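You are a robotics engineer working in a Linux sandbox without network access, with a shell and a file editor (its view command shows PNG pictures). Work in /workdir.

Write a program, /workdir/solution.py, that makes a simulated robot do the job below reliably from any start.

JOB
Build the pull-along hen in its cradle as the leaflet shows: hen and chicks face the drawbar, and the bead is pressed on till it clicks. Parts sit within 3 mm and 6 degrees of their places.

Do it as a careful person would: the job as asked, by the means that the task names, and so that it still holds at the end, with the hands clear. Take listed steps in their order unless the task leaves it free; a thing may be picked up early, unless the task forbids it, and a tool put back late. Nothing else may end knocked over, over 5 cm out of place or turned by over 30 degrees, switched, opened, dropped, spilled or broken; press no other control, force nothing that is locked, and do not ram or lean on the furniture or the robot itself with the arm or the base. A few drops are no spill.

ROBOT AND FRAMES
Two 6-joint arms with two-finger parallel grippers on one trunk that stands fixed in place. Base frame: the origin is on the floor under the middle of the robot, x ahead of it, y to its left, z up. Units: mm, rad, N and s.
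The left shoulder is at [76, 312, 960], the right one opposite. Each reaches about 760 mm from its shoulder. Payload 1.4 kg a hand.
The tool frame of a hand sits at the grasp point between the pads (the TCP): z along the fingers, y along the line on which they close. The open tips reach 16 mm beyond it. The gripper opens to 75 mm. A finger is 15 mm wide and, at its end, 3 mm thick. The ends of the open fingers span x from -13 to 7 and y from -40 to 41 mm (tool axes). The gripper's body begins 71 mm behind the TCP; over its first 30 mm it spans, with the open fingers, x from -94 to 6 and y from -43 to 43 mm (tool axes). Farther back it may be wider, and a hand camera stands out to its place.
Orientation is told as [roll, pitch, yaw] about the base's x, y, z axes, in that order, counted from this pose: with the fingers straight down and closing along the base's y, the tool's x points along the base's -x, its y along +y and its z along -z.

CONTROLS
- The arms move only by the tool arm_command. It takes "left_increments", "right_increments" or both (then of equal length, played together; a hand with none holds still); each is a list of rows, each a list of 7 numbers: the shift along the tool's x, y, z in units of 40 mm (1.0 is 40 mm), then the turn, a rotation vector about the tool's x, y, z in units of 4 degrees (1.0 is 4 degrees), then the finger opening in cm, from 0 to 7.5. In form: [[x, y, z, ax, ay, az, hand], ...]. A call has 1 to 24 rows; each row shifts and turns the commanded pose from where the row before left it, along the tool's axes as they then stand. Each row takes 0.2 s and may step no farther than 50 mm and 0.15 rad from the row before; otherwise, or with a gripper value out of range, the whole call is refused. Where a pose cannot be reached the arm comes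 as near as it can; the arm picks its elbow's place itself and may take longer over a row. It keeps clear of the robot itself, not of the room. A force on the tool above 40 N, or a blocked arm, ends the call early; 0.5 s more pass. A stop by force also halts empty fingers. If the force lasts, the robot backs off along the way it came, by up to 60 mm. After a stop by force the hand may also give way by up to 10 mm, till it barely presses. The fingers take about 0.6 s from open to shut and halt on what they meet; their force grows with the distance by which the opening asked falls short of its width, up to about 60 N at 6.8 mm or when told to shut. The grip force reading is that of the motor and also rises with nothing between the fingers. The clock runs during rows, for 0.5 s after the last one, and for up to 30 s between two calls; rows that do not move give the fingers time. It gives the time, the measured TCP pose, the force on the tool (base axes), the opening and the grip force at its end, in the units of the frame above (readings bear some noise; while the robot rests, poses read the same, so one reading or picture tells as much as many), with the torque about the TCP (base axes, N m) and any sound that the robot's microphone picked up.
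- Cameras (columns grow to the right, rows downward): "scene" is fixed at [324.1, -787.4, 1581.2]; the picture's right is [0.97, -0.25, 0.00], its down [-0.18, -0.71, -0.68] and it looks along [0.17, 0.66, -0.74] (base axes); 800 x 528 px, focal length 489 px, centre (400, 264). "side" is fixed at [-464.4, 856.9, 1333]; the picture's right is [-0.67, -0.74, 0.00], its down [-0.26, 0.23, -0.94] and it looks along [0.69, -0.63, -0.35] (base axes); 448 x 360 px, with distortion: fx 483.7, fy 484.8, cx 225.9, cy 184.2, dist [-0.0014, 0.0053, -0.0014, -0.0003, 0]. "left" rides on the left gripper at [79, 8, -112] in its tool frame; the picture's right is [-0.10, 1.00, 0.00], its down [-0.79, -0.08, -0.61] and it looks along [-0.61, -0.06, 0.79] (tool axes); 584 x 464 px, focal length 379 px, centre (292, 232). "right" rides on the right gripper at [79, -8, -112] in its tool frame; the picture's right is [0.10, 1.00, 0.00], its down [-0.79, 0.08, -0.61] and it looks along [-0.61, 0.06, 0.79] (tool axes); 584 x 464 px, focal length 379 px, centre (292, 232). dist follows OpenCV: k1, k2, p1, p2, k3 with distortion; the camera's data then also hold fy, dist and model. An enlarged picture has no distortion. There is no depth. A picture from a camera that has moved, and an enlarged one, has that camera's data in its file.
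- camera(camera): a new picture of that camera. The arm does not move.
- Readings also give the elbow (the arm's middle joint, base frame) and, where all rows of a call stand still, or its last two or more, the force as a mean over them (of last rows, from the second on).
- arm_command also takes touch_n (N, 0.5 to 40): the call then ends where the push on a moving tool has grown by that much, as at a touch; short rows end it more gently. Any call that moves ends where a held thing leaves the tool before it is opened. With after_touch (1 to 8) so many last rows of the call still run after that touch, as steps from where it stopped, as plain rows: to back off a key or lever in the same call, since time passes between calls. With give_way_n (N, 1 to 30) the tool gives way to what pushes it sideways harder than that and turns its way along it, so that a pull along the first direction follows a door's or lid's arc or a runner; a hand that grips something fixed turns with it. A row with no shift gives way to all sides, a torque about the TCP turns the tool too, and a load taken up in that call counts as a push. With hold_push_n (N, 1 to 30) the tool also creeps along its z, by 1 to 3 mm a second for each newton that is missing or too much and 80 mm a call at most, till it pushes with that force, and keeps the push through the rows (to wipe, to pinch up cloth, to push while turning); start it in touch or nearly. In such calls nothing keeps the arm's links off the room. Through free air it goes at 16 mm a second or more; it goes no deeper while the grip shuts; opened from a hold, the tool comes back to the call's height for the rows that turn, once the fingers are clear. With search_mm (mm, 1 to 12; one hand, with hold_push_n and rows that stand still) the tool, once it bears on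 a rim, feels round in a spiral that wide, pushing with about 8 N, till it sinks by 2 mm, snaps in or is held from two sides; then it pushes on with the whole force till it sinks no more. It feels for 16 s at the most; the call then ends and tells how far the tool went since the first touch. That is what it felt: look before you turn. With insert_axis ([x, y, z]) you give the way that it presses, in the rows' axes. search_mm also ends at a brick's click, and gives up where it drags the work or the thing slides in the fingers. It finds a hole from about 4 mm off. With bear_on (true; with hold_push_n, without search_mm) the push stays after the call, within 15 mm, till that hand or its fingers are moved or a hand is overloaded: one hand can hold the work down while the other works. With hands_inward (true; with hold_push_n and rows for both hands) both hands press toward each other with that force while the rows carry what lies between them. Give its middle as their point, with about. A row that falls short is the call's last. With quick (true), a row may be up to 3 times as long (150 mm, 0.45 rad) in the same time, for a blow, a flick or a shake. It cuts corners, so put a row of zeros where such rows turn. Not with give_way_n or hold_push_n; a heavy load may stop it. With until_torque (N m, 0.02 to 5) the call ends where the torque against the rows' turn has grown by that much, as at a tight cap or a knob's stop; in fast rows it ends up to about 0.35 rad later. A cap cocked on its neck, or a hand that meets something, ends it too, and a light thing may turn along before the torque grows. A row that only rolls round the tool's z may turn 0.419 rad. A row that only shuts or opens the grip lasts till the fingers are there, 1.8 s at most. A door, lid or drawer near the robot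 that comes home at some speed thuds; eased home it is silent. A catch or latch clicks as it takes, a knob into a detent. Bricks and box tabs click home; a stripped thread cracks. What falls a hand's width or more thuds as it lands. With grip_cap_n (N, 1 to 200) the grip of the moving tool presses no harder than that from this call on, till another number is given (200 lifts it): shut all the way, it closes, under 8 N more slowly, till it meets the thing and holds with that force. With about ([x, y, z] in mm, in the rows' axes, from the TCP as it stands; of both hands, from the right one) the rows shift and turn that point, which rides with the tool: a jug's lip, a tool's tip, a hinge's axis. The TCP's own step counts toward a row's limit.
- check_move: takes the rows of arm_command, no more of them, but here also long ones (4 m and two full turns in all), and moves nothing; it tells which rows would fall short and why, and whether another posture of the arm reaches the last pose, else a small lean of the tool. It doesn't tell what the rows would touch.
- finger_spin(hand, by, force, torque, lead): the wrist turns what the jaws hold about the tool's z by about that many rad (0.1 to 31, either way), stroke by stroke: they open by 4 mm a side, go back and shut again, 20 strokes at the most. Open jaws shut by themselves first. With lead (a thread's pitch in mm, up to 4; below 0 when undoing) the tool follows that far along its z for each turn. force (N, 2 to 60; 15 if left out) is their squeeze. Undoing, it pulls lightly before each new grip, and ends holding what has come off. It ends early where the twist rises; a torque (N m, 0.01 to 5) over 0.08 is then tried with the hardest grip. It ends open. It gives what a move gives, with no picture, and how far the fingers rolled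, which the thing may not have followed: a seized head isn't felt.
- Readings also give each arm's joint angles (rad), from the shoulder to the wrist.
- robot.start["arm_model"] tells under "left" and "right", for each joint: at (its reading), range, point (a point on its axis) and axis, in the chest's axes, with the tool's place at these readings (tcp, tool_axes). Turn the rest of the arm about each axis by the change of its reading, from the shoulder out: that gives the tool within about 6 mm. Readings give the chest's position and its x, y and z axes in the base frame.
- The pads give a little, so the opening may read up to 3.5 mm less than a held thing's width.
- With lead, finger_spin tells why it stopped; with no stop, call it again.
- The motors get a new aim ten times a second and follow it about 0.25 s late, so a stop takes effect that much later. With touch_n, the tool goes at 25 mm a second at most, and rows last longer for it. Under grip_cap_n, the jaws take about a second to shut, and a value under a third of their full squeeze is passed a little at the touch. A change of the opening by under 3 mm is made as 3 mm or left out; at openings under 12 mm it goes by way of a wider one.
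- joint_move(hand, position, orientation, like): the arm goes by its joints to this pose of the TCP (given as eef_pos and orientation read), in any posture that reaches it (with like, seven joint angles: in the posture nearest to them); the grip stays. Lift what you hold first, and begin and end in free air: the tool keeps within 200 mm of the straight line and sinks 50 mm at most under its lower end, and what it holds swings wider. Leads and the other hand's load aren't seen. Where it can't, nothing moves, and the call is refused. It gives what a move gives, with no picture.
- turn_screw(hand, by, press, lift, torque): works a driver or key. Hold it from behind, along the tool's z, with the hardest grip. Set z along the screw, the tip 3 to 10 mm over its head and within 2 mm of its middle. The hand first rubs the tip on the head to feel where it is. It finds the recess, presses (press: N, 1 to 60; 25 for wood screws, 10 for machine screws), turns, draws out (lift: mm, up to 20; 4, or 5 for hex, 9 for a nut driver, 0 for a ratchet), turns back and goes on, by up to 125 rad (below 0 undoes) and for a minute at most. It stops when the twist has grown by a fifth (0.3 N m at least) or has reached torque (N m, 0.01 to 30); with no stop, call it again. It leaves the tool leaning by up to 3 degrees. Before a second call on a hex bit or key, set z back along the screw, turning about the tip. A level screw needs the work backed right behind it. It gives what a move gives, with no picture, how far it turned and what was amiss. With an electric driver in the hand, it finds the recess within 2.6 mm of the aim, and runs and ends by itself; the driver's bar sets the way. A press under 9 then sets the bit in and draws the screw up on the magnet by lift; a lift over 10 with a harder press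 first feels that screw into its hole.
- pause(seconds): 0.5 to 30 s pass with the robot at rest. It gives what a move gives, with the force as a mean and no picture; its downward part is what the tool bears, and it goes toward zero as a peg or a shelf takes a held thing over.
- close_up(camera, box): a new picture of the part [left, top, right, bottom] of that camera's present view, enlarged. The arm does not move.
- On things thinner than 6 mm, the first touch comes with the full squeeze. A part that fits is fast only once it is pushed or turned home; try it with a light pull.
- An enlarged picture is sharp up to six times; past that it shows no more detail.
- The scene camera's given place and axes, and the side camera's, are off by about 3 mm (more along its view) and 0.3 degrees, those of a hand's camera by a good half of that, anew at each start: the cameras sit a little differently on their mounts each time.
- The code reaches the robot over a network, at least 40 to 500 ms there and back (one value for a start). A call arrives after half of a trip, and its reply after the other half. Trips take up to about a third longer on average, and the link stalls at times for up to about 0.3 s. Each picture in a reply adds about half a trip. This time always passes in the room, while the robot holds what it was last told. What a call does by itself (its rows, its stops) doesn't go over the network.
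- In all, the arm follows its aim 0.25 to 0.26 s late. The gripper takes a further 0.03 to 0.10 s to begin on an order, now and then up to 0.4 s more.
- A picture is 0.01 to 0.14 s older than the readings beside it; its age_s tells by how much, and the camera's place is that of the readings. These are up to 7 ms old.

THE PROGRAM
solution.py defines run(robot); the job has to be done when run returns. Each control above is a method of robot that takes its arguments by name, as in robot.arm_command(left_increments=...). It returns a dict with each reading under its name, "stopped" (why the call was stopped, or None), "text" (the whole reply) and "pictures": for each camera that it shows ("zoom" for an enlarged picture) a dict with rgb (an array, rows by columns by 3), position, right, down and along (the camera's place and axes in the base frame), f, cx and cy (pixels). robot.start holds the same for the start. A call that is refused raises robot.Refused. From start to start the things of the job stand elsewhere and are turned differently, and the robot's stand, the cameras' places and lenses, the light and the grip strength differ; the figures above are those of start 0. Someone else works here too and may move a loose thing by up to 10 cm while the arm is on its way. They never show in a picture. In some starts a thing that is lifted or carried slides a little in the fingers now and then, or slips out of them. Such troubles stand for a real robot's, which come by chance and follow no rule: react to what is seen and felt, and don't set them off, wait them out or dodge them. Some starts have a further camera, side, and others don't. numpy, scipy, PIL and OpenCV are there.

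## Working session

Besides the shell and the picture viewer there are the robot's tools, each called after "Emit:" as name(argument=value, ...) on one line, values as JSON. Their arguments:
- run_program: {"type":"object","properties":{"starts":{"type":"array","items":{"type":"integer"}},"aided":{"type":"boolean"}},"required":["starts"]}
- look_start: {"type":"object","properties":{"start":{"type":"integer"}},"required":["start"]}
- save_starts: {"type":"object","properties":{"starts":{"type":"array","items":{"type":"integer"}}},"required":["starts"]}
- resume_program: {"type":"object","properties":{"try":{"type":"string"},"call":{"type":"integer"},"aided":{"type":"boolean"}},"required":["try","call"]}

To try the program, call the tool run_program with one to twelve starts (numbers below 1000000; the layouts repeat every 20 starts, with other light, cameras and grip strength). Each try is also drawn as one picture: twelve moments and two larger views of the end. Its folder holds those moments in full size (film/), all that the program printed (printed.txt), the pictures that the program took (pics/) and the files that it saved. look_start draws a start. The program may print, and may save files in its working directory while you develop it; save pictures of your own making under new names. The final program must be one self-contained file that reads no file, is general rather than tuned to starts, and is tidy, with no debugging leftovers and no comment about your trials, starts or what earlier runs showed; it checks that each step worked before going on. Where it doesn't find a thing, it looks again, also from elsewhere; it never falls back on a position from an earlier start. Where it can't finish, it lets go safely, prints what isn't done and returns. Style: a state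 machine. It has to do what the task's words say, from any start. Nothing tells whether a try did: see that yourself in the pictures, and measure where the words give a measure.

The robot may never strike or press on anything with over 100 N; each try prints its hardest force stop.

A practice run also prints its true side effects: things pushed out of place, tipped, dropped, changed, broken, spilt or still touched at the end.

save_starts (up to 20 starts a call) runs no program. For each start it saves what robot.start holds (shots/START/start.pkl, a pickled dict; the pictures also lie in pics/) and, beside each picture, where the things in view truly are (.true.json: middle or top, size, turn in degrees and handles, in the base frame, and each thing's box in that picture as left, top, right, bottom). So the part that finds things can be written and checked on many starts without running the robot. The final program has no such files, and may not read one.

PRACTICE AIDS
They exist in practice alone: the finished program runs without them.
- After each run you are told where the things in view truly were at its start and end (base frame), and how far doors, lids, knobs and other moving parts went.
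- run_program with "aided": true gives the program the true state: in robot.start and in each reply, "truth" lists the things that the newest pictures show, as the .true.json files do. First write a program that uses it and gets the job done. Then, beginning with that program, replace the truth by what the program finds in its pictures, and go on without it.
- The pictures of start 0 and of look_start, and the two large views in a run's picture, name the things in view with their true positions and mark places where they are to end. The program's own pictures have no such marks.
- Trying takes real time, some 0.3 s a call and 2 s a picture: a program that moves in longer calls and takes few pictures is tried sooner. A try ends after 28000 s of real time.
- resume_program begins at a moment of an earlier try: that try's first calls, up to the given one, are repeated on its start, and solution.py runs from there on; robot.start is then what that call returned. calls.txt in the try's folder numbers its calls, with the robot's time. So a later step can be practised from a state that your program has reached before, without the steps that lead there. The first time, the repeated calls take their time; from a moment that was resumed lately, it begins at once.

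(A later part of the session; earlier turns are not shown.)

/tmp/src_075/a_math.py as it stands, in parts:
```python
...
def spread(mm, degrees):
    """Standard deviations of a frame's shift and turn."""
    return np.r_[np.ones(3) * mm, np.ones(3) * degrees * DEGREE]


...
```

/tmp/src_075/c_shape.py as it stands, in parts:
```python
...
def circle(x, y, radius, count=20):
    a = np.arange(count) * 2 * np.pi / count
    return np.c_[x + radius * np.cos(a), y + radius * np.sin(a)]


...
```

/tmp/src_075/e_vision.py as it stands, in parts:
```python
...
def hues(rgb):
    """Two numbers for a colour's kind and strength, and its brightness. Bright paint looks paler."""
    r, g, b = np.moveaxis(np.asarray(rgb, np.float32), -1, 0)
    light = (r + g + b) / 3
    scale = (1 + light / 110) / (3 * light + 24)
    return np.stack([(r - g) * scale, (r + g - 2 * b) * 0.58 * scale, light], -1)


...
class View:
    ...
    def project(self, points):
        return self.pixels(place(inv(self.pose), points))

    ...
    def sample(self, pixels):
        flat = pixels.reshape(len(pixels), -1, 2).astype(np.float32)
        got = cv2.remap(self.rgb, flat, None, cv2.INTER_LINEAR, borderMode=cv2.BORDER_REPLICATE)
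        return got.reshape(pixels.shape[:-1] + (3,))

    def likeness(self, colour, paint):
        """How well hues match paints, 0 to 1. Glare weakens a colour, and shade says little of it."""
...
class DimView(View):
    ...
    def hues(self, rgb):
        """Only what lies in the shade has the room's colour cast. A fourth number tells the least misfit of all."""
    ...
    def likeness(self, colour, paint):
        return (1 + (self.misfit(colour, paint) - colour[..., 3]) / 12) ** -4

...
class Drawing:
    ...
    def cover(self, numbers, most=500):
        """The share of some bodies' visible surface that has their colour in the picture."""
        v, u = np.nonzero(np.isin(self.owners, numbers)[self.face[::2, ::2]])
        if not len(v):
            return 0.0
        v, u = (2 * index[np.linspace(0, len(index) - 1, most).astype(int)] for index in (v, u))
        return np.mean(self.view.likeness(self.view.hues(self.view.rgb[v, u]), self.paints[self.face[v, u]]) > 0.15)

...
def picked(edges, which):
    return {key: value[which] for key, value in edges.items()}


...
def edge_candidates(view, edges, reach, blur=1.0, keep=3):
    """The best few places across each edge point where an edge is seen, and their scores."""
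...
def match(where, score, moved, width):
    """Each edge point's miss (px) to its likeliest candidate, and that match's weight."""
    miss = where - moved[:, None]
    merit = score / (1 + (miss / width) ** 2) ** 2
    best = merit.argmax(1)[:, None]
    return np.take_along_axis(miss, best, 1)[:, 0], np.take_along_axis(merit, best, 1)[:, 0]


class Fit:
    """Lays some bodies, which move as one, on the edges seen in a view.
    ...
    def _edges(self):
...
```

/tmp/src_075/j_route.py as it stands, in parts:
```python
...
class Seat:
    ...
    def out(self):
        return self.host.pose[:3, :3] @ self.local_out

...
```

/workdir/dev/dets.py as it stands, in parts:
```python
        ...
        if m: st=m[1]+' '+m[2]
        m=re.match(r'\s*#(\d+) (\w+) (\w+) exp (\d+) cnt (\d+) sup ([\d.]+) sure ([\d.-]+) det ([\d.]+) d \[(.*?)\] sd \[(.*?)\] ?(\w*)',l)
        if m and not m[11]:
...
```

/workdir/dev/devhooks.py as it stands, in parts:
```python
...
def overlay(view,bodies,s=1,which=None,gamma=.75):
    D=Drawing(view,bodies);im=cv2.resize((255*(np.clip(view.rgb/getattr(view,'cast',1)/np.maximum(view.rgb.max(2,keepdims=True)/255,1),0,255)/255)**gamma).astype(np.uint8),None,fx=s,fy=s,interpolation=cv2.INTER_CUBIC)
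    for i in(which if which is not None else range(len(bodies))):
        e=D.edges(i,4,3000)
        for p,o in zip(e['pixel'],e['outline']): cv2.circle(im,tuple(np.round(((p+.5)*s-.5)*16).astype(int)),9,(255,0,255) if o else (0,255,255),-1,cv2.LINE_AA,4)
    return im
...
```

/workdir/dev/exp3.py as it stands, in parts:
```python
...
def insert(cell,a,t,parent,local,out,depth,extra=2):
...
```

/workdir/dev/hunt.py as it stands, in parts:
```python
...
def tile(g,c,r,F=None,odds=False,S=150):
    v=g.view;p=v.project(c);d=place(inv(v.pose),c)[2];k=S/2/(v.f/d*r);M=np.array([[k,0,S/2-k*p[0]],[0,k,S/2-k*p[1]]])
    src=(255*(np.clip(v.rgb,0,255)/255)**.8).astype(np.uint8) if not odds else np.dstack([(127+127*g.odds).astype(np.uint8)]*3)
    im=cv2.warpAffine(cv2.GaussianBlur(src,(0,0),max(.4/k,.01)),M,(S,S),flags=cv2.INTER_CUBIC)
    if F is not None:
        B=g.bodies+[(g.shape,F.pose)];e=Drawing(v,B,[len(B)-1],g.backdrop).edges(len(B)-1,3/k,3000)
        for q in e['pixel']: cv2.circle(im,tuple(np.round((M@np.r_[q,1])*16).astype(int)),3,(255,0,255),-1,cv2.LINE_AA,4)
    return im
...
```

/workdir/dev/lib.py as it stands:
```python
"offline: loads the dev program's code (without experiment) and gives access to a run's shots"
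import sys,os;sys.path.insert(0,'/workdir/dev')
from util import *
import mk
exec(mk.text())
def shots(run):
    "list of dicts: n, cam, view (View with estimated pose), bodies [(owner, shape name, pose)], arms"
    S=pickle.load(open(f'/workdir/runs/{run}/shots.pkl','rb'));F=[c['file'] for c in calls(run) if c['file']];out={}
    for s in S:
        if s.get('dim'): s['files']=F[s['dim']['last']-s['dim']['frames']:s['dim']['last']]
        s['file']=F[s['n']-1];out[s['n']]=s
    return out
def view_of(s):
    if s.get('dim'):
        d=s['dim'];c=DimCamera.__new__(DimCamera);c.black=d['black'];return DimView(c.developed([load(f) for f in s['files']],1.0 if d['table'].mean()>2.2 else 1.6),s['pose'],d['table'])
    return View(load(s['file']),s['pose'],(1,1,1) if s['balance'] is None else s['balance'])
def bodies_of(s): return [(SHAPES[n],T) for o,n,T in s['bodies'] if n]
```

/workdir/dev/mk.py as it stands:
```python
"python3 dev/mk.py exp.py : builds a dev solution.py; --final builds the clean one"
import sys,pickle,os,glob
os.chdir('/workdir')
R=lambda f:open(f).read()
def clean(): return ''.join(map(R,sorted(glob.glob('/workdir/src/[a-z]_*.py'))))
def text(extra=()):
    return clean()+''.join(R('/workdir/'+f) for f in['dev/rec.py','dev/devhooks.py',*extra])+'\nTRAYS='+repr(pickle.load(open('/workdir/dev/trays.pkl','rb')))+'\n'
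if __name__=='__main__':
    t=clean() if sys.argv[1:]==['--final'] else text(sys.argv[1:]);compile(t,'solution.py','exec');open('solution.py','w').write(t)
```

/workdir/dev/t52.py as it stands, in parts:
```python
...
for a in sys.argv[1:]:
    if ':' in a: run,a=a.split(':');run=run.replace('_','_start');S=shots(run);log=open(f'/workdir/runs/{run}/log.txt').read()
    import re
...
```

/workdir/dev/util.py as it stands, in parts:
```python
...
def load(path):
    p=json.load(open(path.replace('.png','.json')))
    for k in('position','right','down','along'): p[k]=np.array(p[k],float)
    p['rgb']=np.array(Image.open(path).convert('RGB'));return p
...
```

View /tmp/a.png

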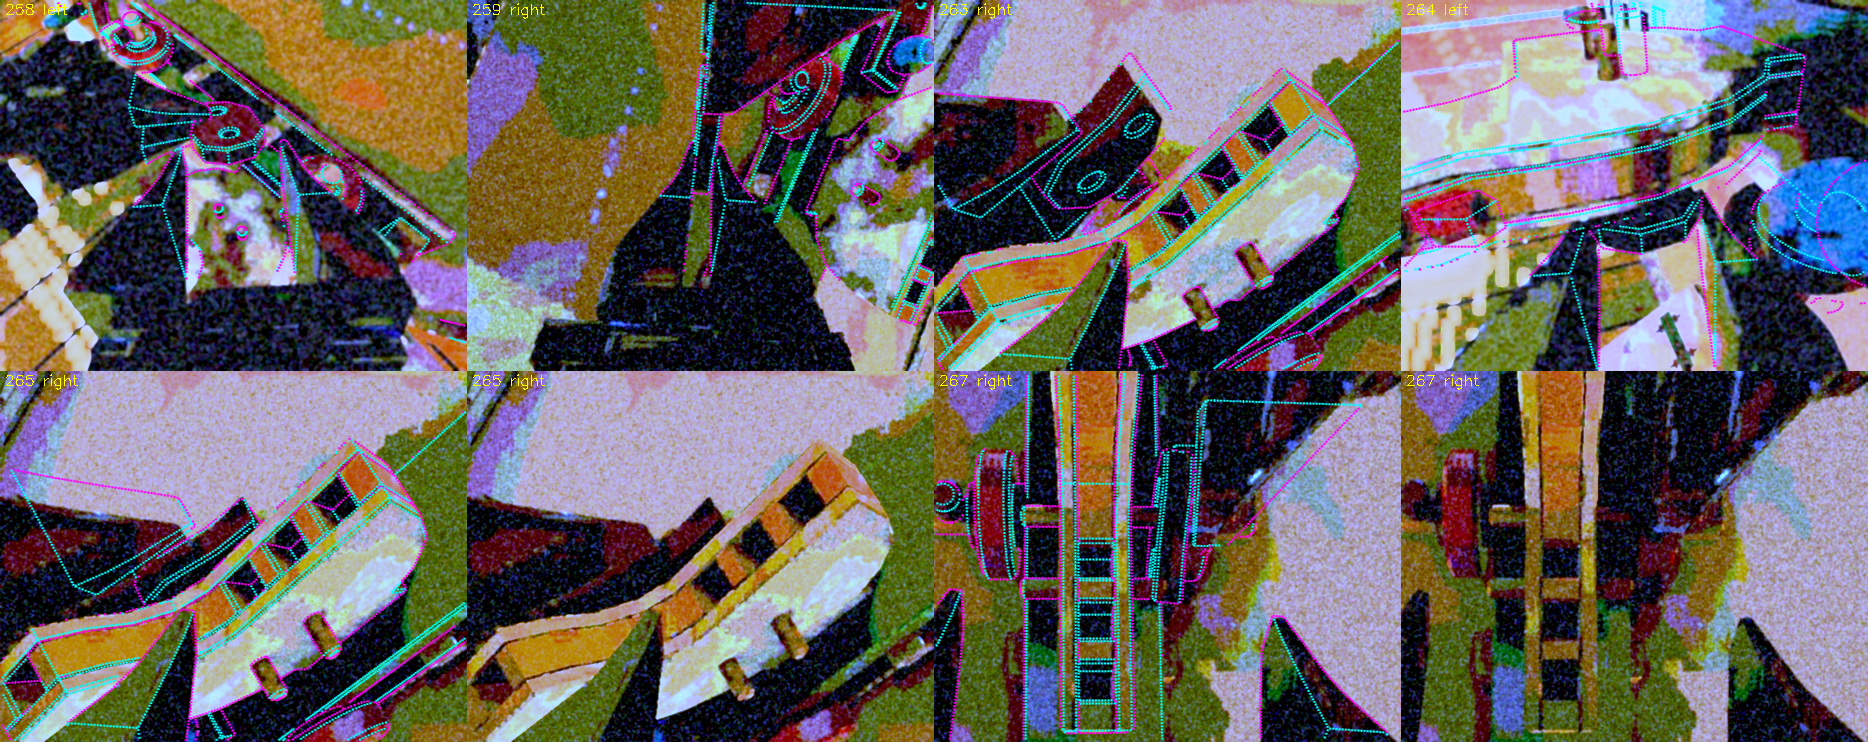

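```bash
cd /workdir; dev/v 076_start112 0 1100 'bead' | head -40; echo; dev/v 076_start21 0 700 ' bar ' | head -40; dev/v 076_start21 3150 4100 ' bar ' | head -50; grep -h "found \[" runs/074_start112/log.txt runs/076_start152/log.txt
```

```text
= survey 0 p0
 #8 left bead exp 67 cnt 38 sup 0.60 sure 0.60 det 0.60 d [1.7 -2.2 -2.8 -0.4 -0.2 -0.8] sd [1.9 0.9 1.7] wide
 #8 left bead exp 67 cnt 35 sup 0.54 sure 0.54 det 0.56 d [1.7 -0.8 -1.4 -0.5 1.1 0.7] sd [1.9 0.9 1.7] wide
 #8 left bead exp 67 cnt 35 sup 0.54 sure 0.54 det 0.56 d [-1.7 0.8 -1.4 0.5 -1.1 0.7] sd [1.9 0.9 1.7] wide
 #9 left bead exp 69 cnt 38 sup 0.56 sure 0.56 det 0.53 d [-0.9 -8.4 -2.5 0.9 1.3 0.2] sd [1.5 0.5 2.0] wide
 #9 left bead exp 74 cnt 40 sup 0.52 sure 0.52 det 0.46 d [-1.2 -0.3 -1.4 -0.4 -0.2 -1.0] sd [1.4 0.5 1.9] wide
 #9 left bead exp 74 cnt 42 sup 0.56 sure 0.56 det 0.49 d [1.1 0.3 -1.5 0.4 0.2 -0.9] sd [1.4 0.5 1.9] wide
 #10 left bead exp 59 cnt 36 sup 0.54 sure 0.54 det 0.45 d [-2.0 1.0 2.3 0.4 -0.1 -0.7] sd [1.7 1.0 2.0] wide
 #10 left bead exp 70 cnt 20 sup 0.43 sure 0.43 det 0.44 d [5.7 0.5 -5.6 -0.7 0.4 0] sd [2.0 1.2 2.3] wide
 #10 left bead exp 70 cnt 19 sup 0.42 sure 0.42 det 0.42 d [-5.5 -0.5 -5.7 0.8 -0.7 0] sd [1.9 1.1 2.2] wide
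 #11 left bead exp 84 cnt 38 sup 0.46 sure 0.46 det 0.54 d [-1.0 0.2 -0.3 -0.7 0.2 1.2] sd [0.1 2.1 1.6] wide
 #11 left bead exp 81 cnt 37 sup 0.51 sure 0.51 det 0.61 d [0.3 0.1 -1.4 -0.4 0 0.3] sd [0.2 2.1 1.5] wide
 #11 left bead exp 81 cnt 37 sup 0.51 sure 0.51 det 0.61 d [-0.3 -0.1 -1.4 0.4 0 0.3] sd [0.2 2.1 1.5] wide
 #13 left bead exp 67 cnt 43 sup 0.62 sure 0.62 det 0.67 d [0.5 -3.4 -2.3 1.1 0 0.5] sd [0.9 0.8 1.6] wide
 #13 left bead exp 74 cnt 33 sup 0.50 sure 0.50 det 0.58 d [-1.4 3.9 0.6 0 -0.4 0.6] sd [0.9 0.8 1.6] wide
 #13 left bead exp 74 cnt 33 sup 0.50 sure 0.50 det 0.58 d [1.5 -3.8 0.8 0 0.4 0.4] sd [0.9 0.8 1.6] wide
 #14 left bead exp 58 cnt 31 sup 0.54 sure 0.54 det 0.40 d [1.6 1.7 2.2 -0.5 0.4 0.5] sd [1.6 0.2 1.8] wide
 #14 left bead exp 53 cnt 24 sup 0.41 sure 0.41 det 0.33 d [0.6 -1.2 1.3 -0.3 0.6 -0.7] sd [1.7 0.3 1.9] wide
 #14 left bead exp 53 cnt 24 sup 0.40 sure 0.40 det 0.36 d [-0.3 0.6 1.7 -0.1 -0.1 0] sd [1.6 0.2 1.9] wide
 #15 left bead exp 44 cnt 26 sup 0.59 sure 0.59 det 0.42 d [-2.9 1.5 2.2 0 0 0] sd [0.3 1.5 2.0] wide
 #15 left bead exp 41 cnt 15 sup 0.50 sure 0.50 det 0.52 d [-3.1 -3.8 -4.1 1. 0.6 0.3] sd [0.4 1.9 2.5] wide
 #15 left bead exp 41 cnt 16 sup 0.50 sure 0.50 det 0.52 d [3.0 3.7 -4.2 -1.0 -0.5 -0.3] sd [0.4 1.9 2.5] wide
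 #17 left bead exp 67 cnt 40 sup 0.58 sure 0.58 det 0.62 d [-5.8 -3.9 0.6 0.5 -0.1 -0.4] sd [0.2 0.9 1.6] wide
 #17 left bead exp 67 cnt 43 sup 0.60 sure 0.60 det 0.64 d [0.1 -1.3 3.4 -0.2 1.0 0.1] sd [0.2 0.8 1.4] wide
 #17 left bead exp 67 cnt 43 sup 0.60 sure 0.60 det 0.64 d [-0.1 1.3 3.4 0.2 -1.0 0.1] sd [0.2 0.8 1.4] wide
 #18 left bead exp 82 cnt 54 sup 0.69 sure 0.69 det 0.65 d [2.4 -4.3 4.3 0.3 -0.2 -0.5] sd [0.4 1.2 1.5] wide
 #18 left bead exp 68 cnt 49 sup 0.68 sure 0.68 det 0.64 d [0.5 -1.4 2.6 0 -0.4 0.2] sd [0.4 1.2 1.5] wide
 #18 left bead exp 68 cnt 51 sup 0.69 sure 0.69 det 0.64 d [-0.5 1.4 2.7 0 0.4 0.3] sd [0.4 1.2 1.5] wide
 #19 left bead exp 67 cnt 35 sup 0.55 sure 0.55 det 0.54 d [1.2 7.3 -4.6 -0.5 0.2 -0.6] sd [0.4 1.5 1.7] wide
 #19 left bead exp 66 cnt 41 sup 0.63 sure 0.63 det 0.54 d [0.7 2.4 -1.7 -0.5 -0.1 -0.3] sd [0.4 1.5 1.7] wide
 #19 left bead exp 66 cnt 40 sup 0.62 sure 0.62 det 0.55 d [-0.7 -2.4 -1.6 0.5 0 -0.4] sd [0.4 1.5 1.7] wide
 #21 right bead exp 68 cnt 21 sup 0.34 sure 0.34 det 0.47 d [-3.3 5.0 -3.5 0.1 -0.5 -0.2] sd [1.0 0.7 1.9] wide
 #21 right bead exp 62 cnt 22 sup 0.36 sure 0.36 det 0.48 d [-3.6 1.7 -1.7 -0.1 0.4 0.1] sd [0.9 0.6 1.9] wide
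 #21 right bead exp 62 cnt 22 sup 0.36 sure 0.36 det 0.48 d [3.6 -1.7 -1.7 0.1 -0.4 0.1] sd [0.9 0.6 1.9] wide
 #22 right bead exp 63 cnt 26 sup 0.39 sure 0.39 det 0.41 d [0.7 3.3 0.8 -0.2 -0.5 -0.5] sd [1.5 0.9 1.8] wide
 #22 right bead exp 63 cnt 20 sup 0.30 sure 0.30 det 0.29 d [-1.2 0.2 1.0 0.6 0 -0.2] sd [1.5 0.8 1.8] wide
 #22 right bead exp 63 cnt 20 sup 0.30 sure 0.30 det 0.29 d [1.2 -0.2 1.0 -0.6 0 -0.2] sd [1.5 0.8 1.8] wide
 #24 right bead exp 93 cnt 32 sup 0.36 sure 0.36 det 0.28 d [3.6 -0.7 6.5 0 0 0.4] sd [1.6 1.7 1.3] wide
 #24 right bead exp 90 cnt 29 sup 0.33 sure 0.33 det 0.26 d [2.3 -1.7 4.8 0.1 -0.2 -0.1] sd [1.7 1.8 1.4] wide
 #24 right bead exp 90 cnt 29 sup 0.33 sure 0.33 det 0.26 d [-2.3 1.6 4.8 -0.1 0.2 -0.1] sd [1.7 1.8 1.4] wide

= survey 0 p0
 #6 left bar exp 71 cnt 33 sup 0.42 sure 0.42 det 0.29 d [0.8 2.8 1.9 -1.1 0.4 3.6] sd [0.7 2.3 2.0] wide
 #6 left bar exp 75 cnt 33 sup 0.43 sure 0.43 det 0.29 d [0.5 2.0 0 -1.0 0.8 0.3] sd [0.7 2.2 2.] wide
 #6 left bar exp 81 cnt 27 sup 0.33 sure 0.33 det 0.24 d [-2.8 -0.9 2.8 -1.8 0.1 -0.1] sd [0.6 2.4 2.0] wide
 #7 left bar exp 169 cnt 120 sup 0.69 sure 0.69 det 0.57 d [-1.2 -0.1 1.6 0 -0.5 5.5] sd [0.2 0.2 0.8] wide
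 #7 left bar exp 169 cnt 116 sup 0.68 sure 0.68 det 0.56 d [0 0 1.9 0.1 -0.5 0] sd [0.2 0.2 0.8] wide
 #7 left bar exp 155 cnt 68 sup 0.42 sure 0.42 det 0.30 d [-0.8 1.0 2.2 0 -0.2 1.8] sd [0.4 0.3 1.5] wide
 #8 left bar exp 47 cnt 14 sup 0.37 sure 0.37 det 0.27 d [-0.8 4.6 8.2 -1.1 0 1.0] sd [1.9 2.8 1.4] wide
 #8 left bar exp 45 cnt 12 sup 0.28 sure 0.28 det 0.26 d [1.3 2.9 7.1 -0.5 0 0.6] sd [1.9 3.0 1.5] wide
 #8 left bar exp 35 cnt 14 sup 0.42 sure 0.42 det 0.31 d [-4.2 0.7 3.5 0.7 0 4.2] sd [2.4 2.9 1.7] wide
 #9 left bar exp 174 cnt 77 sup 0.46 sure 0.46 det 0.31 d [1.4 -0.5 2.6 -0.2 -0.4 -3.8] sd [0.3 0.2 1.2] wide
 #9 left bar exp 166 cnt 79 sup 0.51 sure 0.51 det 0.32 d [0 0.1 2.2 0.1 -0.7 -0.3] sd [0.4 0.3 1.6] wide
 #9 left bar exp 169 cnt 105 sup 0.62 sure 0.62 det 0.52 d [-1.7 0.7 0.3 0.2 -0.7 -2.4] sd [0.2 0.2 0.9] wide
 #12 left bar exp 83 cnt 34 sup 0.34 sure 0.34 det 0.23 d [0.9 2.6 5.0 0.6 -0.2 2.3] sd [0.3 1.6 1.7] wide
 #12 left bar exp 92 cnt 29 sup 0.33 sure 0.33 det 0.23 d [4.1 3.4 5.2 -0.6 0 -1.1] sd [0.3 1.7 1.7] wide
 #12 left bar exp 81 cnt 25 sup 0.30 sure 0.30 det 0.18 d [-1.6 -2.0 2.1 0.2 -0.2 -1.1] sd [0.3 2.1 1.9] wide
 #13 left bar exp 132 cnt 36 sup 0.28 sure 0.28 det 0.20 d [-1.0 -1.4 0 0.1 -0.6 -0.3] sd [1.6 1.2 1.5] wide
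 #15 left bar exp 29 cnt 13 sup 0.30 sure 0.30 det 0.20 d [4.4 3.6 8.7 -0.4 -0.2 2.1] sd [1.2 2.9 1.7] wide
 #16 left bar exp 34 cnt 27 sup 0.56 sure 0.56 det 0.40 d [6.8 -1.1 9.9 0 0.7 -0.2] sd [2.7 1.9 1.7] wide
 #16 left bar exp 32 cnt 24 sup 0.53 sure 0.53 det 0.43 d [3.4 2.1 7.7 0.1 0.1 0.7] sd [2.8 1.9 1.8] wide
 #16 left bar exp 31 cnt 19 sup 0.59 sure 0.59 det 0.42 d [-0.7 -3.6 4.6 0.8 -0.1 1.8] sd [2.9 2.0 1.9] wide
 #17 left bar exp 55 cnt 14 sup 0.56 sure 0.56 det 0.41 d [4.4 -3.6 9.8 0.4 0.2 -1.2] sd [1.1 3.2 1.7] wide
 #17 left bar exp 61 cnt 19 sup 0.58 sure 0.58 det 0.42 d [3.3 -1.9 5.7 0 0 0] sd [1.2 3.1 1.7] wide
 #17 left bar exp 58 cnt 17 sup 0.50 sure 0.50 det 0.38 d [-1.5 3.6 7.5 0.6 0 0.6] sd [1.1 3.2 1.9] wide
 #18 left bar exp 31 cnt 19 sup 0.58 sure 0.58 det 0.40 d [3.5 -1.2 7.7 0.7 0.8 0.3] sd [3.1 0.3 1.7] wide
 #18 left bar exp 31 cnt 22 sup 0.58 sure 0.58 det 0.43 d [2.7 0 6.1 0.2 0.5 0.4] sd [3.2 0.3 1.7] wide
 #18 left bar exp 24 cnt 15 sup 0.62 sure 0.62 det 0.38 d [-2.4 1.9 4.6 0.5 -0.3 1.9] sd [3.5 0.4 1.9] wide
 #21 right bar exp 50 cnt 12 sup 0.48 sure 0.48 det 0.41 d [3.8 4.3 5.2 0.5 -0.3 -2.2] sd [0.4 2.3 2.] wide
 #21 right bar exp 33 cnt 31 sup 0.69 sure 0.69 det 0.50 d [-1.6 3.8 3.9 -0.1 -0.5 2.9] sd [0.3 2.0 1.7] wide
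 #21 right bar exp 43 cnt 20 sup 0.59 sure 0.59 det 0.49 d [-2.7 -4. 4.6 0.9 -0.2 -3.0] sd [0.3 2.6 1.9] wide
 #22 right bar exp 23 cnt 2 sup 0.12 sure 0.12 det 0.06 d [-4.8 -0.5 -6.8 0 0 0.5] sd [3.2 0.9 2.3] wide
 #23 right bar exp 40 cnt 25 sup 0.32 sure 0.32 det 0.30 d [-4.5 4.4 7.8 0 -0.5 -1.5] sd [1.2 1.9 1.9] wide
 #23 right bar exp 48 cnt 21 sup 0.35 sure 0.35 det 0.40 d [0 7.3 7.6 -1.3 0.1 -0.9] sd [1.2 2.0 1.8] wide
 #23 right bar exp 37 cnt 27 sup 0.56 sure 0.56 det 0.51 d [-0.8 -10.5 9.4 2.7 -0.5 -0.7] sd [1.4 2.1 1.9] wide
 #25 right bar exp 50 cnt 44 sup 0.72 sure 0.72 det 0.59 d [-1.9 -0.9 2.5 1.4 0.2 1.9] sd [0.2 3.7 0.6] wide
 #25 right bar exp 62 cnt 45 sup 0.75 sure 0.75 det 0.58 d [-0.1 -0.8 2.3 1.4 0.5 0] sd [0.2 3.7 0.6] wide
 #25 right bar exp 60 cnt 28 sup 0.47 sure 0.47 det 0.48 d [-0.7 -0.1 -0.9 -0.9 0.1 -0.5] sd [0.2 3.7 0.7] wide
 #26 right bar exp 49 cnt 25 sup 0.45 sure 0.45 det 0.43 d [5.5 -0.4 -2.8 -1.4 0 0.8] sd [0.2 3.7 0.6] wide
 #26 right bar exp 63 cnt 28 sup 0.49 sure 0.49 det 0.46 d [0 -0.5 -2.7 -1.5 -0.1 -0.1] sd [0.2 3.7 0.7] wide
 #26 right bar exp 53 cnt 40 sup 0.67 sure 0.67 det 0.58 d [-0.7 0 0 1.9 0.2 0.9] sd [0.2 3.7 0.6] wide
= release 3161 p199
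= check 3164 p199
 judge front left linchpin left right GOOD [0 -0.1 0.3 0.4 0.2 -0.1]
= choose 3178 p200
 -> drawbar right cost 38.5 grip w 25.3 dir [0.3 0 -0.9]
= reach 3178 p200
 #201 right bar exp 31 cnt 24 sup 0.77 sure 0.77 det 0.77 d [0.3 -0.2 0.2 0 0 0.1] sd [0.2 0.4 0.4] 
= grasp 3197 p201
 #202 right bar exp 28 cnt 19 sup 0.70 sure 0.70 det 0.82 d [-0.4 0.1 -0.2 0 0 0] sd [0.2 0.4 0.4] 
 #202 right bar exp 28 cnt 24 sup 0.92 sure 0.92 det 0.85 d [-0.2 -0.2 -0.8 6.8 -0.5 2.3] sd [0.7 2.7 1.7] 
 #203 right bar exp 25 cnt 21 sup 0.81 sure 0.81 det 0.66 d [0.4 0 0.1 0.1 0.1 0] sd [0.7 2.2 1.7] 
GRASP: the right hand has met something
= recover 3233 p203
= choose 3235 p203
 -> drawbar right cost 33.6 grip w 25.1 dir [0.3 0 -0.9]
= reach 3235 p203
 #204 right bar exp 24 cnt 8 sup 0.33 sure 0.33 det 0.17 d [0.2 0 0 0 0 0] sd [0.7 2.2 1.7] 
 #204 right bar exp 24 cnt 16 sup 0.57 sure 0.57 det 0.30 d [0.6 -0.5 0.6 1.6 1.4 -3.5] sd [1.3 3.5 2.7] 
REACH: the bar is not where it was
= recover 3251 p204
= search 3251 p204
TRUE STUDY bar [526. -296. 767.] pic 213 -> [550. -295. 770.] up [0.9 0 -0.4] sure 0.3 rival 0.4 cpu 11
TRUE STUDY bar [566. -296. 767.] pic 218 -> [546. -288. 756.] up [-0.8 -0.1 -0.5] sure 0.1 rival 1.3 cpu 9
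TRUE STUDY bar [506. -264. 763.] pic 226 -> [531. -272. 750.] up [-0.1 0.2 -0.9] sure 0 rival 0.7 cpu 8
TRUE STUDY bar [526. -296. 763.] pic 231 -> [547. -294. 754.] up [-0.8 0 0.5] sure 0.4 rival 0.9 cpu 9
TRUE STUDY bar [514. -120. 767.] pic 238 -> [516. -101. 767.] up [-0.9 0 0.3] sure 0.3 rival 0.9 cpu 8
TRUE STUDY bar [502. -96. 795.] pic 243 -> [520. -61. 763.] up [0.9 0.2 0.2] sure 0 rival 0.8 cpu 7
TRUE STUDY bar [602. 60. 823.] pic 251 -> [571. 53. 831.] up [0.6 -0.4 -0.5] sure 0.2 rival 0.5 cpu 11
TRUE STUDY bar [586. -128. 759.] pic 256 -> [580. -119. 762.] up [-0.8 -0.5 0] sure 0.6 rival 1.0 cpu 7
TRUE STUDY bar [534. 108. 763.] pic 264 -> [537. 109. 755.] up [-0.9 -0.2 -0.2] sure 0 rival 1.0 cpu 10
TRUE STUDY bar [498. 100 771.] pic 269 -> [534. 66. 760.] up [0.7 -0.4 -0.5] sure 0 rival 16.4 cpu 7
= choose 4071 p269
= slide 4071 p269
SLIDE: the bar lies out of reach
= recover 4071 p269
= choose 4071 p269
= slide 4071 p269
SLIDE: the bar lies out of reach
= recover 4071 p269
= choose 4071 p269
= slide 4071 p269
SLIDE: the bar lies out of reach
= recover 4071 p269
= choose 4071 p269
= slide 4071 p269
SLIDE: the bar lies out of reach
= recover 4071 p269
= choose 4071 p269
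= slide 4071 p269
SLIDE: the bar lies out of reach
   found [('cradle', [546.1, -98.6, 796.7], np.float64(0.2)), ('tray1', [643.1, 319.6, 740.1], np.float64(-13.4)), ('tray2', [608.2, -509.2, 739.9], np.float64(-25.4)), ('bar', [524.5, 215.1, 740.0], np.float64(-104.3)), 'bead MISSING']
   found [('cradle', [544.9, -96.2, 796.8], np.float64(0.3)), ('tray1', [639.6, 323.1, 739.9], np.float64(-13.0)), ('tray2', [609.2, -506.3, 740.0], np.float64(-24.9)), ('bar', [448.6, 324.8, 740.0], np.float64(-7.7)), ('bead', [405.7, 173.8, 740.0], np.float64(84.5))]Traceback (most recent call last):
  File "/workdir/dev/v", line 9, in <module>
    l=re.sub(r'(\d\.\d)\d+' if not l.startswith('    #') else r'(?<!sup )(?<!sure )(?<!det )(\d\.\d)\d+',r'\1',l);l=re.sub(r' +',' ',l).replace('[ ','[').replace(' ]',']');l=re.sub(r'-?0\.0?(?=[] ])(?<![1-9]0\.)(?<![1-9]0\.0)','0',l);print(l[:170])
                                                                                                                                                                                                                                          ~~~~~^^^^^^^^^
BrokenPipeError: [Errno 32] Broken pipe
Exception ignored on flushing sys.stdout:
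BrokenPipeError: [Errno 32] Broken pipe
```

```bash
cd /workdir/dev; cat > /tmp/s1.py <<'E'
import sys;sys.path.insert(0,'/workdir/dev')
from lib import *
ims=[]
for run,ns,P in(('076_start112',(1,5,12,16),[(405.7,173.8,750),(469,339,745)]),('076_start21',(1,4,7,9),[(379,311,745)])):
    S=shots(run)
    print(run,[(n,S[n]['cam'],round(load(S[n]['files'][0])['f'])) for n in range(1,21)])
    for n in ns:
        sh=S[n];v=view_of(sh);im=overlay(v,bodies_of(sh),.8,[])
        for p in P: cv2.circle(im,tuple(int(x) for x in v.project(np.array(p,float))*.8),30,(255,0,255),1)
        cv2.putText(im,f"{run} {n} {sh['cam']}",(4,14),0,.5,(255,255,0),1);ims.append(cv2.resize(im,(467,371)))
tile(ims,4,'/tmp/a.png')
E
python3 /tmp/s1.py
```

```text
076_start112 [(1, 'scene', 677), (2, 'scene', 1735), (3, 'scene', 2721), (4, 'scene', 1681), (5, 'left', 379), (6, 'left', 1418), (7, 'left', 992), (8, 'left', 1844), (9, 'left', 1675), (10, 'left', 2045), (11, 'left', 1958), (12, 'left', 379), (13, 'left', 1419), (14, 'left', 1559), (15, 'left', 1516), (16, 'left', 379), (17, 'left', 1272), (18, 'left', 1236), (19, 'left', 1613), (20, 'right', 379)]
076_start21 [(1, 'scene', 716), (2, 'scene', 1629), (3, 'scene', 2571), (4, 'scene', 1622), (5, 'left', 379), (6, 'left', 1407), (7, 'left', 878), (8, 'left', 1844), (9, 'left', 878), (10, 'left', 1615), (11, 'left', 379), (12, 'left', 993), (13, 'left', 1099), (14, 'left', 379), (15, 'left', 1581), (16, 'left', 1570), (17, 'left', 1485), (18, 'left', 1548), (19, 'right', 379), (20, 'right', 1503)]
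```

View /tmp/a.png

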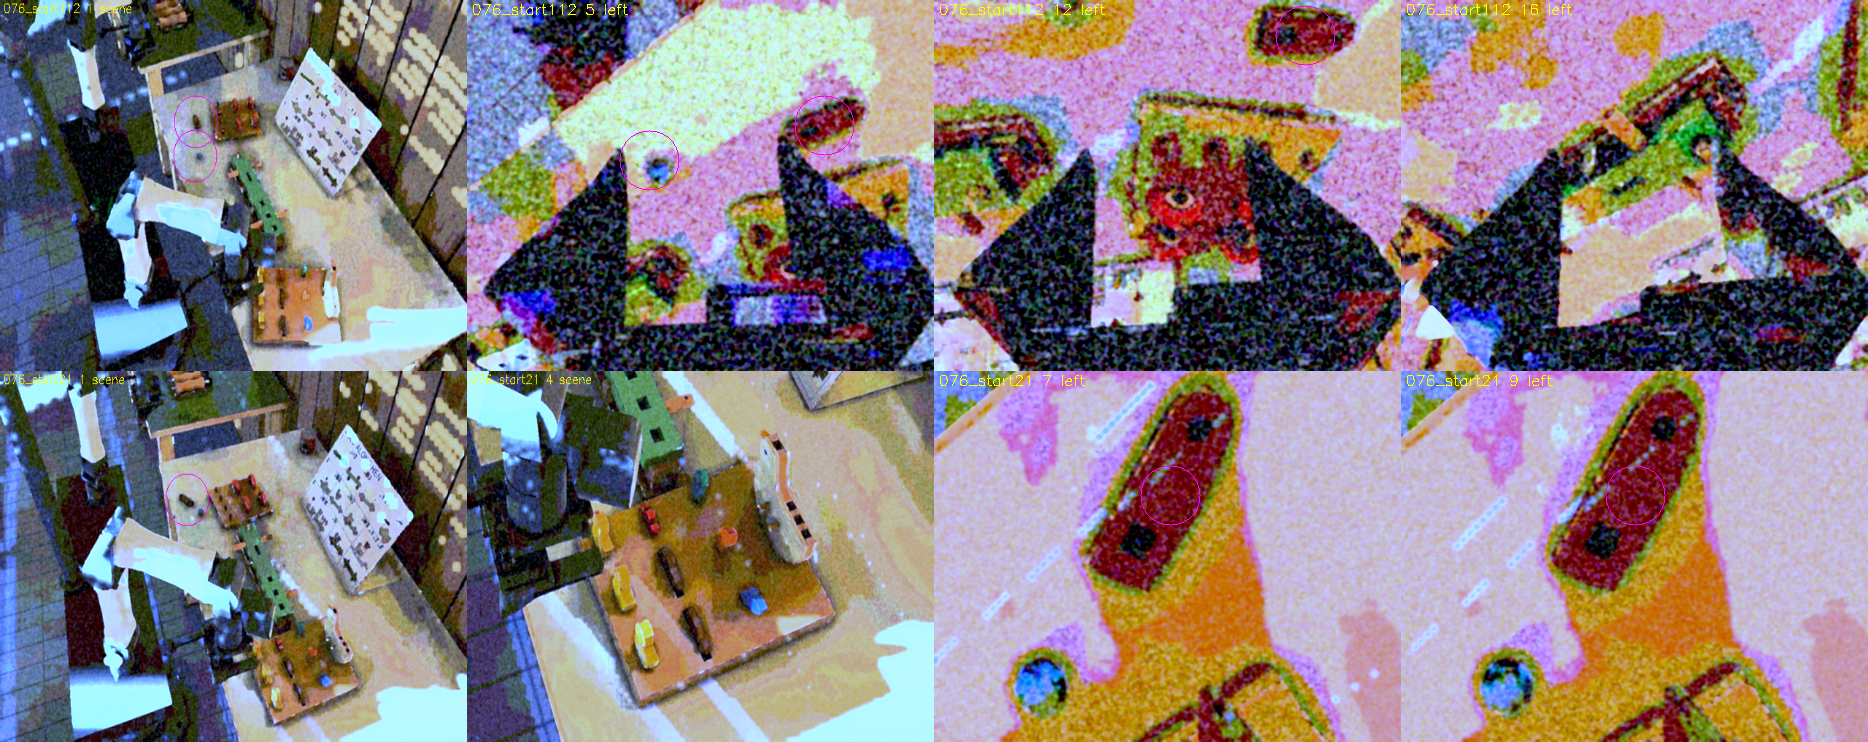

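```bash
cd /workdir; sed -n 1,59p src/i_find.py; sed -n 1,64p src/f_belief.py | grep -n "def learn" -A22
```

```text
# ---------------------------------------------------------------- finding things

RASTER, UNSEEN = 3.0, 0.25
WHOLE_TABLE = np.array([[320.0, -640.0], [780.0, 460.0]])


def stencil(cell, thing, rest):
    """Points on a thing at rest, with what it carries, and on the ground around it.

    Gives the points, their paints, and weights that reward the paint on the thing only.
    """
    points, paints = [], []
    for member in cell.riding_on(thing):
        specks, faces = member.shape.specks
        pose, paint = rest @ inv(thing.pose) @ member.pose, member.shape.paints[faces]
        shown = (member.shape.normals[faces] @ pose[2, :3] > -0.3) & (paint == np.bincount(paint).argmax())
        if member.seat:
            shown &= specks[:, 2] > member.shape.points[:, 2].min() + member.seat.depth
        if member.kind != "cradle":
            points.append(place(pose, specks[shown]))
            paints.append(paint[shown])
    points, paints = np.concatenate(points), np.concatenate(paints)
    kinds, random = np.unique(paints), np.random.default_rng(0)
    chosen = np.concatenate([random.choice(np.nonzero(paints == kind)[0], max(20, 130 // len(kinds))) for kind in kinds])
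    ways = circle(0, 0, 1, 24)
    corners = points[(points[:, :2] @ ways.T).argmax(0), :2] + 7 * ways
    round_it = np.cumsum(np.linalg.norm(corners - np.roll(corners, 1, 0), axis=1))
    rim = np.transpose([np.interp(np.arange(48) / 48, round_it / round_it[-1], axis, period=1) for axis in corners.T])
    return (np.vstack([points[chosen], np.c_[rim, np.full(len(rim), points[:, 2].min())]]),
            np.r_[paints[chosen], np.full(len(rim), np.bincount(paints).argmax())],
            np.r_[np.full(len(chosen), 1 / len(chosen)), np.full(len(rim), -0.5 / len(rim))])


class Chart:
    """A picture's colours, laid out on level planes; what known things hide counts for little."""

    def __init__(self, cell, shot, margin):
        camera, self.view = shot
        self.view.pose = camera.pose
        owners, bodies = cell.bodies(camera)
        drawing = Drawing(self.view, bodies)
        flat = [i for i, owner in enumerate(owners) if isinstance(owner, Thing) and owner.kind in FIXTURES]
        self.hidden = ~np.isin(drawing.owners, [-1, *flat])[drawing.face]
        self.taken = drawing.paints[drawing.face]
        self.hues = self.view.hues(cv2.blur(self.view.rgb, (2, 2)))
        self.margin = int(margin / RASTER) + 1
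        self.corner, self.size = WHOLE_TABLE[0], np.ceil((WHOLE_TABLE[1] - WHOLE_TABLE[0]) / RASTER).astype(int)
        self.maps, self.layers = {}, {}

    def layer(self, paint, level):
        if paint not in self.maps:
            like = np.minimum(2.2 * self.view.patch_likeness(self.hues, paint), 1) * (self.taken != paint)
            self.maps[paint] = np.where(self.hidden, UNSEEN, like).astype(np.float32)
        if (paint, level) not in self.layers:
            view, origin = self.view, [*(self.corner - self.margin * RASTER), level * RASTER]
            lens = np.array([[view.f, 0, view.centre[0]], [0, view.f, view.centre[1]], [0, 0, 1]])
            plane = inv(view.pose)[:3] @ np.column_stack([[0, RASTER, 0, 0], [RASTER, 0, 0, 0], [*origin, 1]])
24:    def learn(self, rows, information, pull, floor):
25-        """Takes in a measurement of rows @ x that is never better than floor."""
26-        damping = np.linalg.inv(np.eye(len(rows)) + information * floor ** 2)
27-        information, pull = damping @ information, damping @ pull
28-        across = self.P @ rows.T
29-        gain = across @ np.linalg.inv(np.eye(len(rows)) + information @ rows @ across)
30-        self.x += gain @ pull
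31-        self.P -= gain @ information @ across.T
32-        self.P = (self.P + self.P.T) / 2
33-
34-
35-class Node:
36-    """A frame that rides on another, or on the floor, at a roughly known place."""
37-
38-    def __init__(self, belief, parent, base, sigma):
39-        self.belief, self.parent, self.base = belief, parent, base
40-        self.index = belief.add(sigma)
41-
42-    @property
43-    def local(self):
44-        return nudged(self.base, self.belief.x[self.index])
45-
46-    @property
```

```bash
cd /workdir/dev; cat > /tmp/s2.py <<'E'
import sys,re;sys.path.insert(0,'/workdir/dev')
from lib import *
def stats(v,B,i,cov):
    f=Fit(v,B,[i],B[i][1],np.diag(cov**2),[i])
    if f.expected<15: return None
    e=f._edges();rim=picked(e,e['outline'])
    if len(rim['pixel'])<6: return None
    where,score=edge_candidates(v,rim,3,1.0);hit=match(where,score,np.zeros(len(where)),2.0)[1]>0.12
    def like(k): 
        c=np.mean([v.sample((rim['pixel']+j*rim['normal'])[:,None])[:,0] for j in k],0);return v.likeness(v.hues(c),rim['paint'])>0.15,c.mean(1)
    (a,la),(b,lb)=like((-2,-4)),like((3,6))
    return f.expected,f.support,np.mean(hit|(a&b)),np.mean(hit|(a&(la<60)&(lb<60))),f.drawing.cover([i])
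for s in sys.argv[1:]:
    run='076_start'+s;S=shots(run);L=open(f'/workdir/runs/{run}/log.txt').read().split('\n');recent=[]
    for l in L:
        if l.startswith('== '): recent=[]
        m=re.match(r'    #(\d+) (\w+) (\w+) exp (\d+)',l)
        if m: recent.append((int(m[1]),m[3],int(m[4])))
        m=re.match(r'([A-Z_]+): the (\w+) is not where',l)
        if m:
            ns={}
            for n,k,x in recent:
                if k==m[2]: ns.setdefault(n,x)
            last=max(ns) if ns else 0;out=[]
            for n in [n for n in ns if n>=last-1]:
                sh=S[n];v=view_of(sh);B=bodies_of(sh);names=[k for o,k,T in sh['bodies'] if k]
                R=[(r,i) for i,k in enumerate(names) if k==m[2] for r in [stats(v,B,i,spread(.5,.7))] if r]
                if R:
                    r,i=min(R,key=lambda r:abs(r[0][0]-ns[n]));out.append(f"#{n} n{r[0]} s{r[1]:.2f} u{r[2]:.2f} d{r[3]:.2f} c{r[4]:.2f}")
            print(s,m[1],m[2],' | '.join(out))
E
python3 /tmp/s2.py 25 33 66 152 158 171 2>&1 | tail -50
```

```text
25 GRASP wheel #114 n67 s0.70 u1.00 d0.96 c1.00 | #115 n106 s0.37 u0.98 d0.81 c0.99
25 GRASP pin #206 n31 s0.52 u0.94 d0.71 c0.96 | #207 n38 s0.49 u1.00 d0.97 c1.00
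25 GRASP pin 
25 REACH bar 
25 GRASP bar #263 n103 s0.50 u1.00 d0.92 c1.00 | #264 n101 s0.45 u0.99 d0.78 c1.00
25 GRASP bead 
25 APPROACH bead #305 n28 s0.29 u1.00 d1.00 c1.00 | #306 n32 s0.20 u1.00 d0.77 c1.00
25 APPROACH bead #311 n25 s0.38 u1.00 d0.97 c1.00 | #312 n31 s0.22 u0.90 d0.77 c0.97
25 GRASP wing #369 n29 s0.68 u0.90 d0.84 c0.93
25 GRASP wing #377 n54 s0.40 u1.00 d0.95 c1.00 | #378 n40 s0.46 u1.00 d0.90 c1.00
25 REACH wing 
33 PUSH pin #113 n19 s0.53 u1.00 d0.84 c1.00
33 REACH bar 
66 GRASP wing #249 n34 s0.78 u1.00 d0.97 c0.98 | #250 n31 s0.55 u1.00 d0.97 c0.98
152 LINE_UP wheel #89 n84 s0.35 u0.64 d0.54 c0.79 | #90 n59 s0.39 u0.84 d0.81 c0.91
152 PUSH pin #197 n16 s0.41 u1.00 d0.88 c1.00
152 ENTER bead #222 n35 s0.43 u0.83 d0.86 c1.00 | #223 n36 s0.37 u1.00 d0.97 c1.00
152 APPROACH wing #266 n27 s0.70 u0.96 d0.96 c1.00 | #267 n73 s0.36 u0.99 d0.99 c1.00
152 APPROACH wing #272 n27 s0.70 u0.96 d0.93 c0.99 | #273 n76 s0.51 u1.00 d1.00 c1.00
152 APPROACH wing #278 n27 s0.70 u0.96 d0.93 c0.99 | #279 n77 s0.43 u0.99 d0.99 c0.99
152 GRASP wing 
158 PUSH pin #169 n20 s0.46 u1.00 d0.68 c1.00
158 GRASP hen #204 n191 s0.73 u0.97 d0.71 c1.00 | #205 n219 s0.70 u0.98 d0.68 c1.00
158 REACH wing #229 n28 s0.55 u1.00 d0.66 c0.99
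158 REACH wing #234 n21 s0.14 u0.67 d0.14 c0.65
158 REACH wing #239 n16 s0.67 u1.00 d0.69 c0.99
158 REACH wing #259 n40 s0.43 u1.00 d0.52 c0.98 | #260 n50 s0.39 u0.98 d0.42 c1.00
158 GRASP wing 
158 REACH wing 
158 APPROACH wing #307 n83 s0.51 u1.00 d0.87 c1.00 | #308 n75 s0.43 u1.00 d0.90 c1.00
158 REACH wing 
158 GRASP wing #461 n51 s0.17 u1.00 d0.83 c0.99
171 GRASP wing #208 n36 s0.89 u1.00 d0.89 c1.00 | #209 n64 s0.65 u0.98 d0.64 c0.99
171 APPROACH wing #230 n73 s0.58 u0.89 d0.86 c0.92
171 GRASP wing 
```

```bash
cd /workdir; dev/v 076_start152 2334 2900 ' wing ' | grep -v wide | head -24; echo; dev/v 076_start25 2740 3400 ' wing ' | grep -v wide | head -50
```

```text
= recover 2334 p279
= put_down 2336 p279
= search 2341 p279
TRUE STUDY wing [390. -4. 759.] pic 287 -> [389. 11. 744.] up [1. 0 0] sure 0.4 rival 0.6 cpu 11
TRUE STUDY wing [374. 24. 747.] pic 292 -> [390. 7. 746.] up [1. 0 0] sure 0.6 rival 0 cpu 11
TRUE STUDY wing [506. -104. 771.] pic 301 -> [507. -95. 780.] up [0 0.1 0.9] sure 0.3 rival 0.8 cpu 10
TRUE STUDY wing [494. -120. 799.] pic 306 -> [510. -105. 769.] up [0 -0.1 0.9] sure 0.5 rival 0.7 cpu 8
TRUE STUDY wing [554. 164. 763.] pic 314 -> [554. 167. 767.] up [0.8 -0.1 0.5] sure 0.4 rival 1.5 cpu 11
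TRUE STUDY wing [522. 184. 755.] pic 319 None cpu 6
TRUE STUDY wing [502. -32. 775.] pic 327 -> [522. -71. 743.] up [-0.9 0 0.1] sure 0.4 rival 1.5 cpu 10
TRUE STUDY wing [498. -80. 795.] pic 332 -> [509. -104. 770.] up [0 -0.1 0.9] sure 0.3 rival 0.9 cpu 9
TRUE STUDY wing [550. -308. 787.] pic 340 -> [540. -275. 754.] up [0.4 0.1 -0.8] sure 0 rival 0.7 cpu 8
TRUE STUDY wing [510. -256. 763.] pic 345 -> [522. -250. 757.] up [-0.3 -0.2 -0.9] sure 0 rival 0.6 cpu 7
= choose 2777 p345
 -> right wing left cost 35.1 grip w 38.1 dir [0.2 0 -0.9]
= reach 2777 p345
 #346 left wing exp 72 cnt 51 sup 0.72 sure 0.72 det 0.54 d [-1.1 -2.2 -2.3 -2.1 6.9 2.2] sd [1.3 0.8 0.8] 
 #346 left wing exp 72 cnt 50 sup 0.75 sure 0.75 det 0.54 d [-1.0 -2.1 -2.3 -1.9 7.8 1.5] sd [1.4 1. 0.9] 
= grasp 2786 p346
 #347 left wing exp 68 cnt 30 sup 0.45 sure 0.45 det 0.39 d [-0.6 -0.1 -0.6 -0.1 -0.2 0.3] sd [0.9 0.8 0.2] 
 #347 left wing exp 68 cnt 34 sup 0.51 sure 0.51 det 0.38 d [0.8 0.8 3.8 -2.2 -2.9 -0.6] sd [1.2 1.1 0.1] 
GRASP: the wing is not where it was
= recover 2793 p347
= search 2793 p347

= release 2743 p364
= check 2745 p364
 judge hen left right GOOD [0.3 -0.2 0 -0.1 -0.1 -0.2]
= choose 2757 p366
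 -> right wing right cost 19.6 grip w 9.8 dir [0 0 -1.]
= reach 2757 p366
 #367 right wing exp 29 cnt 13 sup 0.45 sure 0.45 det 0.43 d [-0.3 0.4 -0.2 -0.1 -0.5 0.2] sd [0.4 0.6 0.7] 
 #367 right wing exp 29 cnt 28 sup 0.78 sure 0.78 det 0.51 d [0.5 -1.5 1.6 -1.1 7.2 -5.3] sd [0.5 1.5 2.3] 
REACH: the right arm cannot reach
= recover 2766 p367
= choose 2766 p367
 -> right wing right cost 34.9 grip w 9.8 dir [-0.1 -0.1 -0.9]
= reach 2766 p367
 #368 right wing exp 24 cnt 13 sup 0.59 sure 0.59 det 0.42 d [0 0.1 0.2 0.1 0 0] sd [0.3 0.5 1.] 
 #368 right wing exp 24 cnt 13 sup 0.42 sure 0.42 det 0.46 d [-0.9 -3.1 -1.9 4.2 -3.5 2.5] sd [0.8 1.7 3.1] 
= grasp 2775 p368
 #369 right wing exp 34 cnt 16 sup 0.52 sure 0.52 det 0.41 d [0 0 0.2 0.1 0 0] sd [0.3 0.5 0.8] 
 #369 right wing exp 34 cnt 17 sup 0.59 sure 0.59 det 0.52 d [-1.3 1.1 2.2 5.5 -8.4 -1.4] sd [0.5 1.1 2.3] 
GRASP: the wing is not where it was
= recover 2782 p369
= search 2782 p369
 #371 right wing exp 98 cnt 47 sup 0.78 sure 0.78 det 0.57 d [0.7 -0.2 0.1 -0.4 0.3 0.2] sd [0.2 0.2 0.7] 
= choose 2796 p371
 -> right wing right cost 22.1 grip w 9.8 dir [0 0 -1.]
= reach 2796 p371
 #372 right wing exp 45 cnt 17 sup 0.38 sure 0.38 det 0.40 d [0.1 0.2 0 0 0 0] sd [0.2 0.4 0.6] 
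 #372 right wing exp 45 cnt 19 sup 0.58 sure 0.58 det 0.47 d [-5.7 4.6 -3.8 2.4 -10.1 -1.3] sd [0.6 1.6 2.8] 
= grasp 2806 p372
 #373 right wing exp 36 cnt 26 sup 0.74 sure 0.74 det 0.63 d [-0.2 0.3 -0.3 0.6 0 0] sd [0.2 0.3 0.6] 
 #374 right wing exp 43 cnt 37 sup 0.60 sure 0.60 det 0.50 d [-0.5 1.5 0.2 1.0 1.0 -0.9] sd [0.1 0.4 1.0] 
 #374 right wing exp 43 cnt 28 sup 0.65 sure 0.65 det 0.55 d [-0.6 8.3 5.6 6.8 0 1.9] sd [0.2 0.5 1.4] 
 in hand [-1.0 0.5 -0.2 -1.0 -1.0 -0.9] gap 9.3 width 9.8
= route 2826 p374
 -> right wing left cost 18.1 grip w 38.1 dir [0.1 -0.9 -0.2] MEET
= reach 2826 p374
 #375 left wing exp 45 cnt 30 sup 0.68 sure 0.68 det 0.55 d [-1.3 -0.3 0.6 0 0.1 0] sd [0.2 0.7 0.3] 
 #376 right wing exp 58 cnt 39 sup 0.65 sure 0.65 det 0.50 d [0.3 0 0.1 -0.2 -0.4 0] sd [0.1 0.2 0.6] 
 #375 left wing exp 45 cnt 30 sup 0.70 sure 0.70 det 0.62 d [-0.9 -1.7 0.1 3.1 0.8 0.1] sd [0.6 2.0 0.4] 
 #376 right wing exp 59 cnt 37 sup 0.67 sure 0.67 det 0.49 d [0.9 1.8 0.3 0.3 -1.7 0.3] sd [0.1 0.3 0.8] 
 #376 right wing exp 63 cnt 47 sup 0.80 sure 0.80 det 0.54 d [0.4 0.4 2.1 0 -1.7 0.7] sd [0.1 0.3 1.0] 
 #375 left wing exp 44 cnt 36 sup 0.80 sure 0.80 det 0.62 d [-1.6 -0.5 -0.2 -0.1 0 0] sd [0.2 0.6 0.3] 
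= grasp 2842 p376
 #377 left wing exp 54 cnt 24 sup 0.44 sure 0.44 det 0.49 d [-0.5 -0.2 0 0 0 -0.1] sd [0.4 0.5 0.2] 
 #378 right wing exp 40 cnt 18 sup 0.55 sure 0.55 det 0.49 d [0.2 0 0 0 -0.2 0.1] sd [0.1 0.4 0.6] 
 #377 left wing exp 54 cnt 36 sup 0.68 sure 0.68 det 0.62 d [-0.6 -2.1 0.2 -0.8 0.3 0.5] sd [0.7 1.3 0.3] 
 #378 right wing exp 39 cnt 21 sup 0.57 sure 0.57 det 0.48 d [0.8 -1.0 0 -0.1 -1.6 -0.3] sd [0.1 0.9 0.7] 
 #378 right wing exp 40 cnt 13 sup 0.59 sure 0.59 det 0.45 d [0 0 1.7 2.3 -0.3 0.2] sd [0.6 1.8 2.5] 
 #377 left wing exp 54 cnt 33 sup 0.62 sure 0.62 det 0.59 d [-0.7 -1.7 -1.4 -1.6 1.1 0.1] sd [0.4 0.7 0.2] 
GRASP: the wing is not where it was
= recover 2855 p378
```

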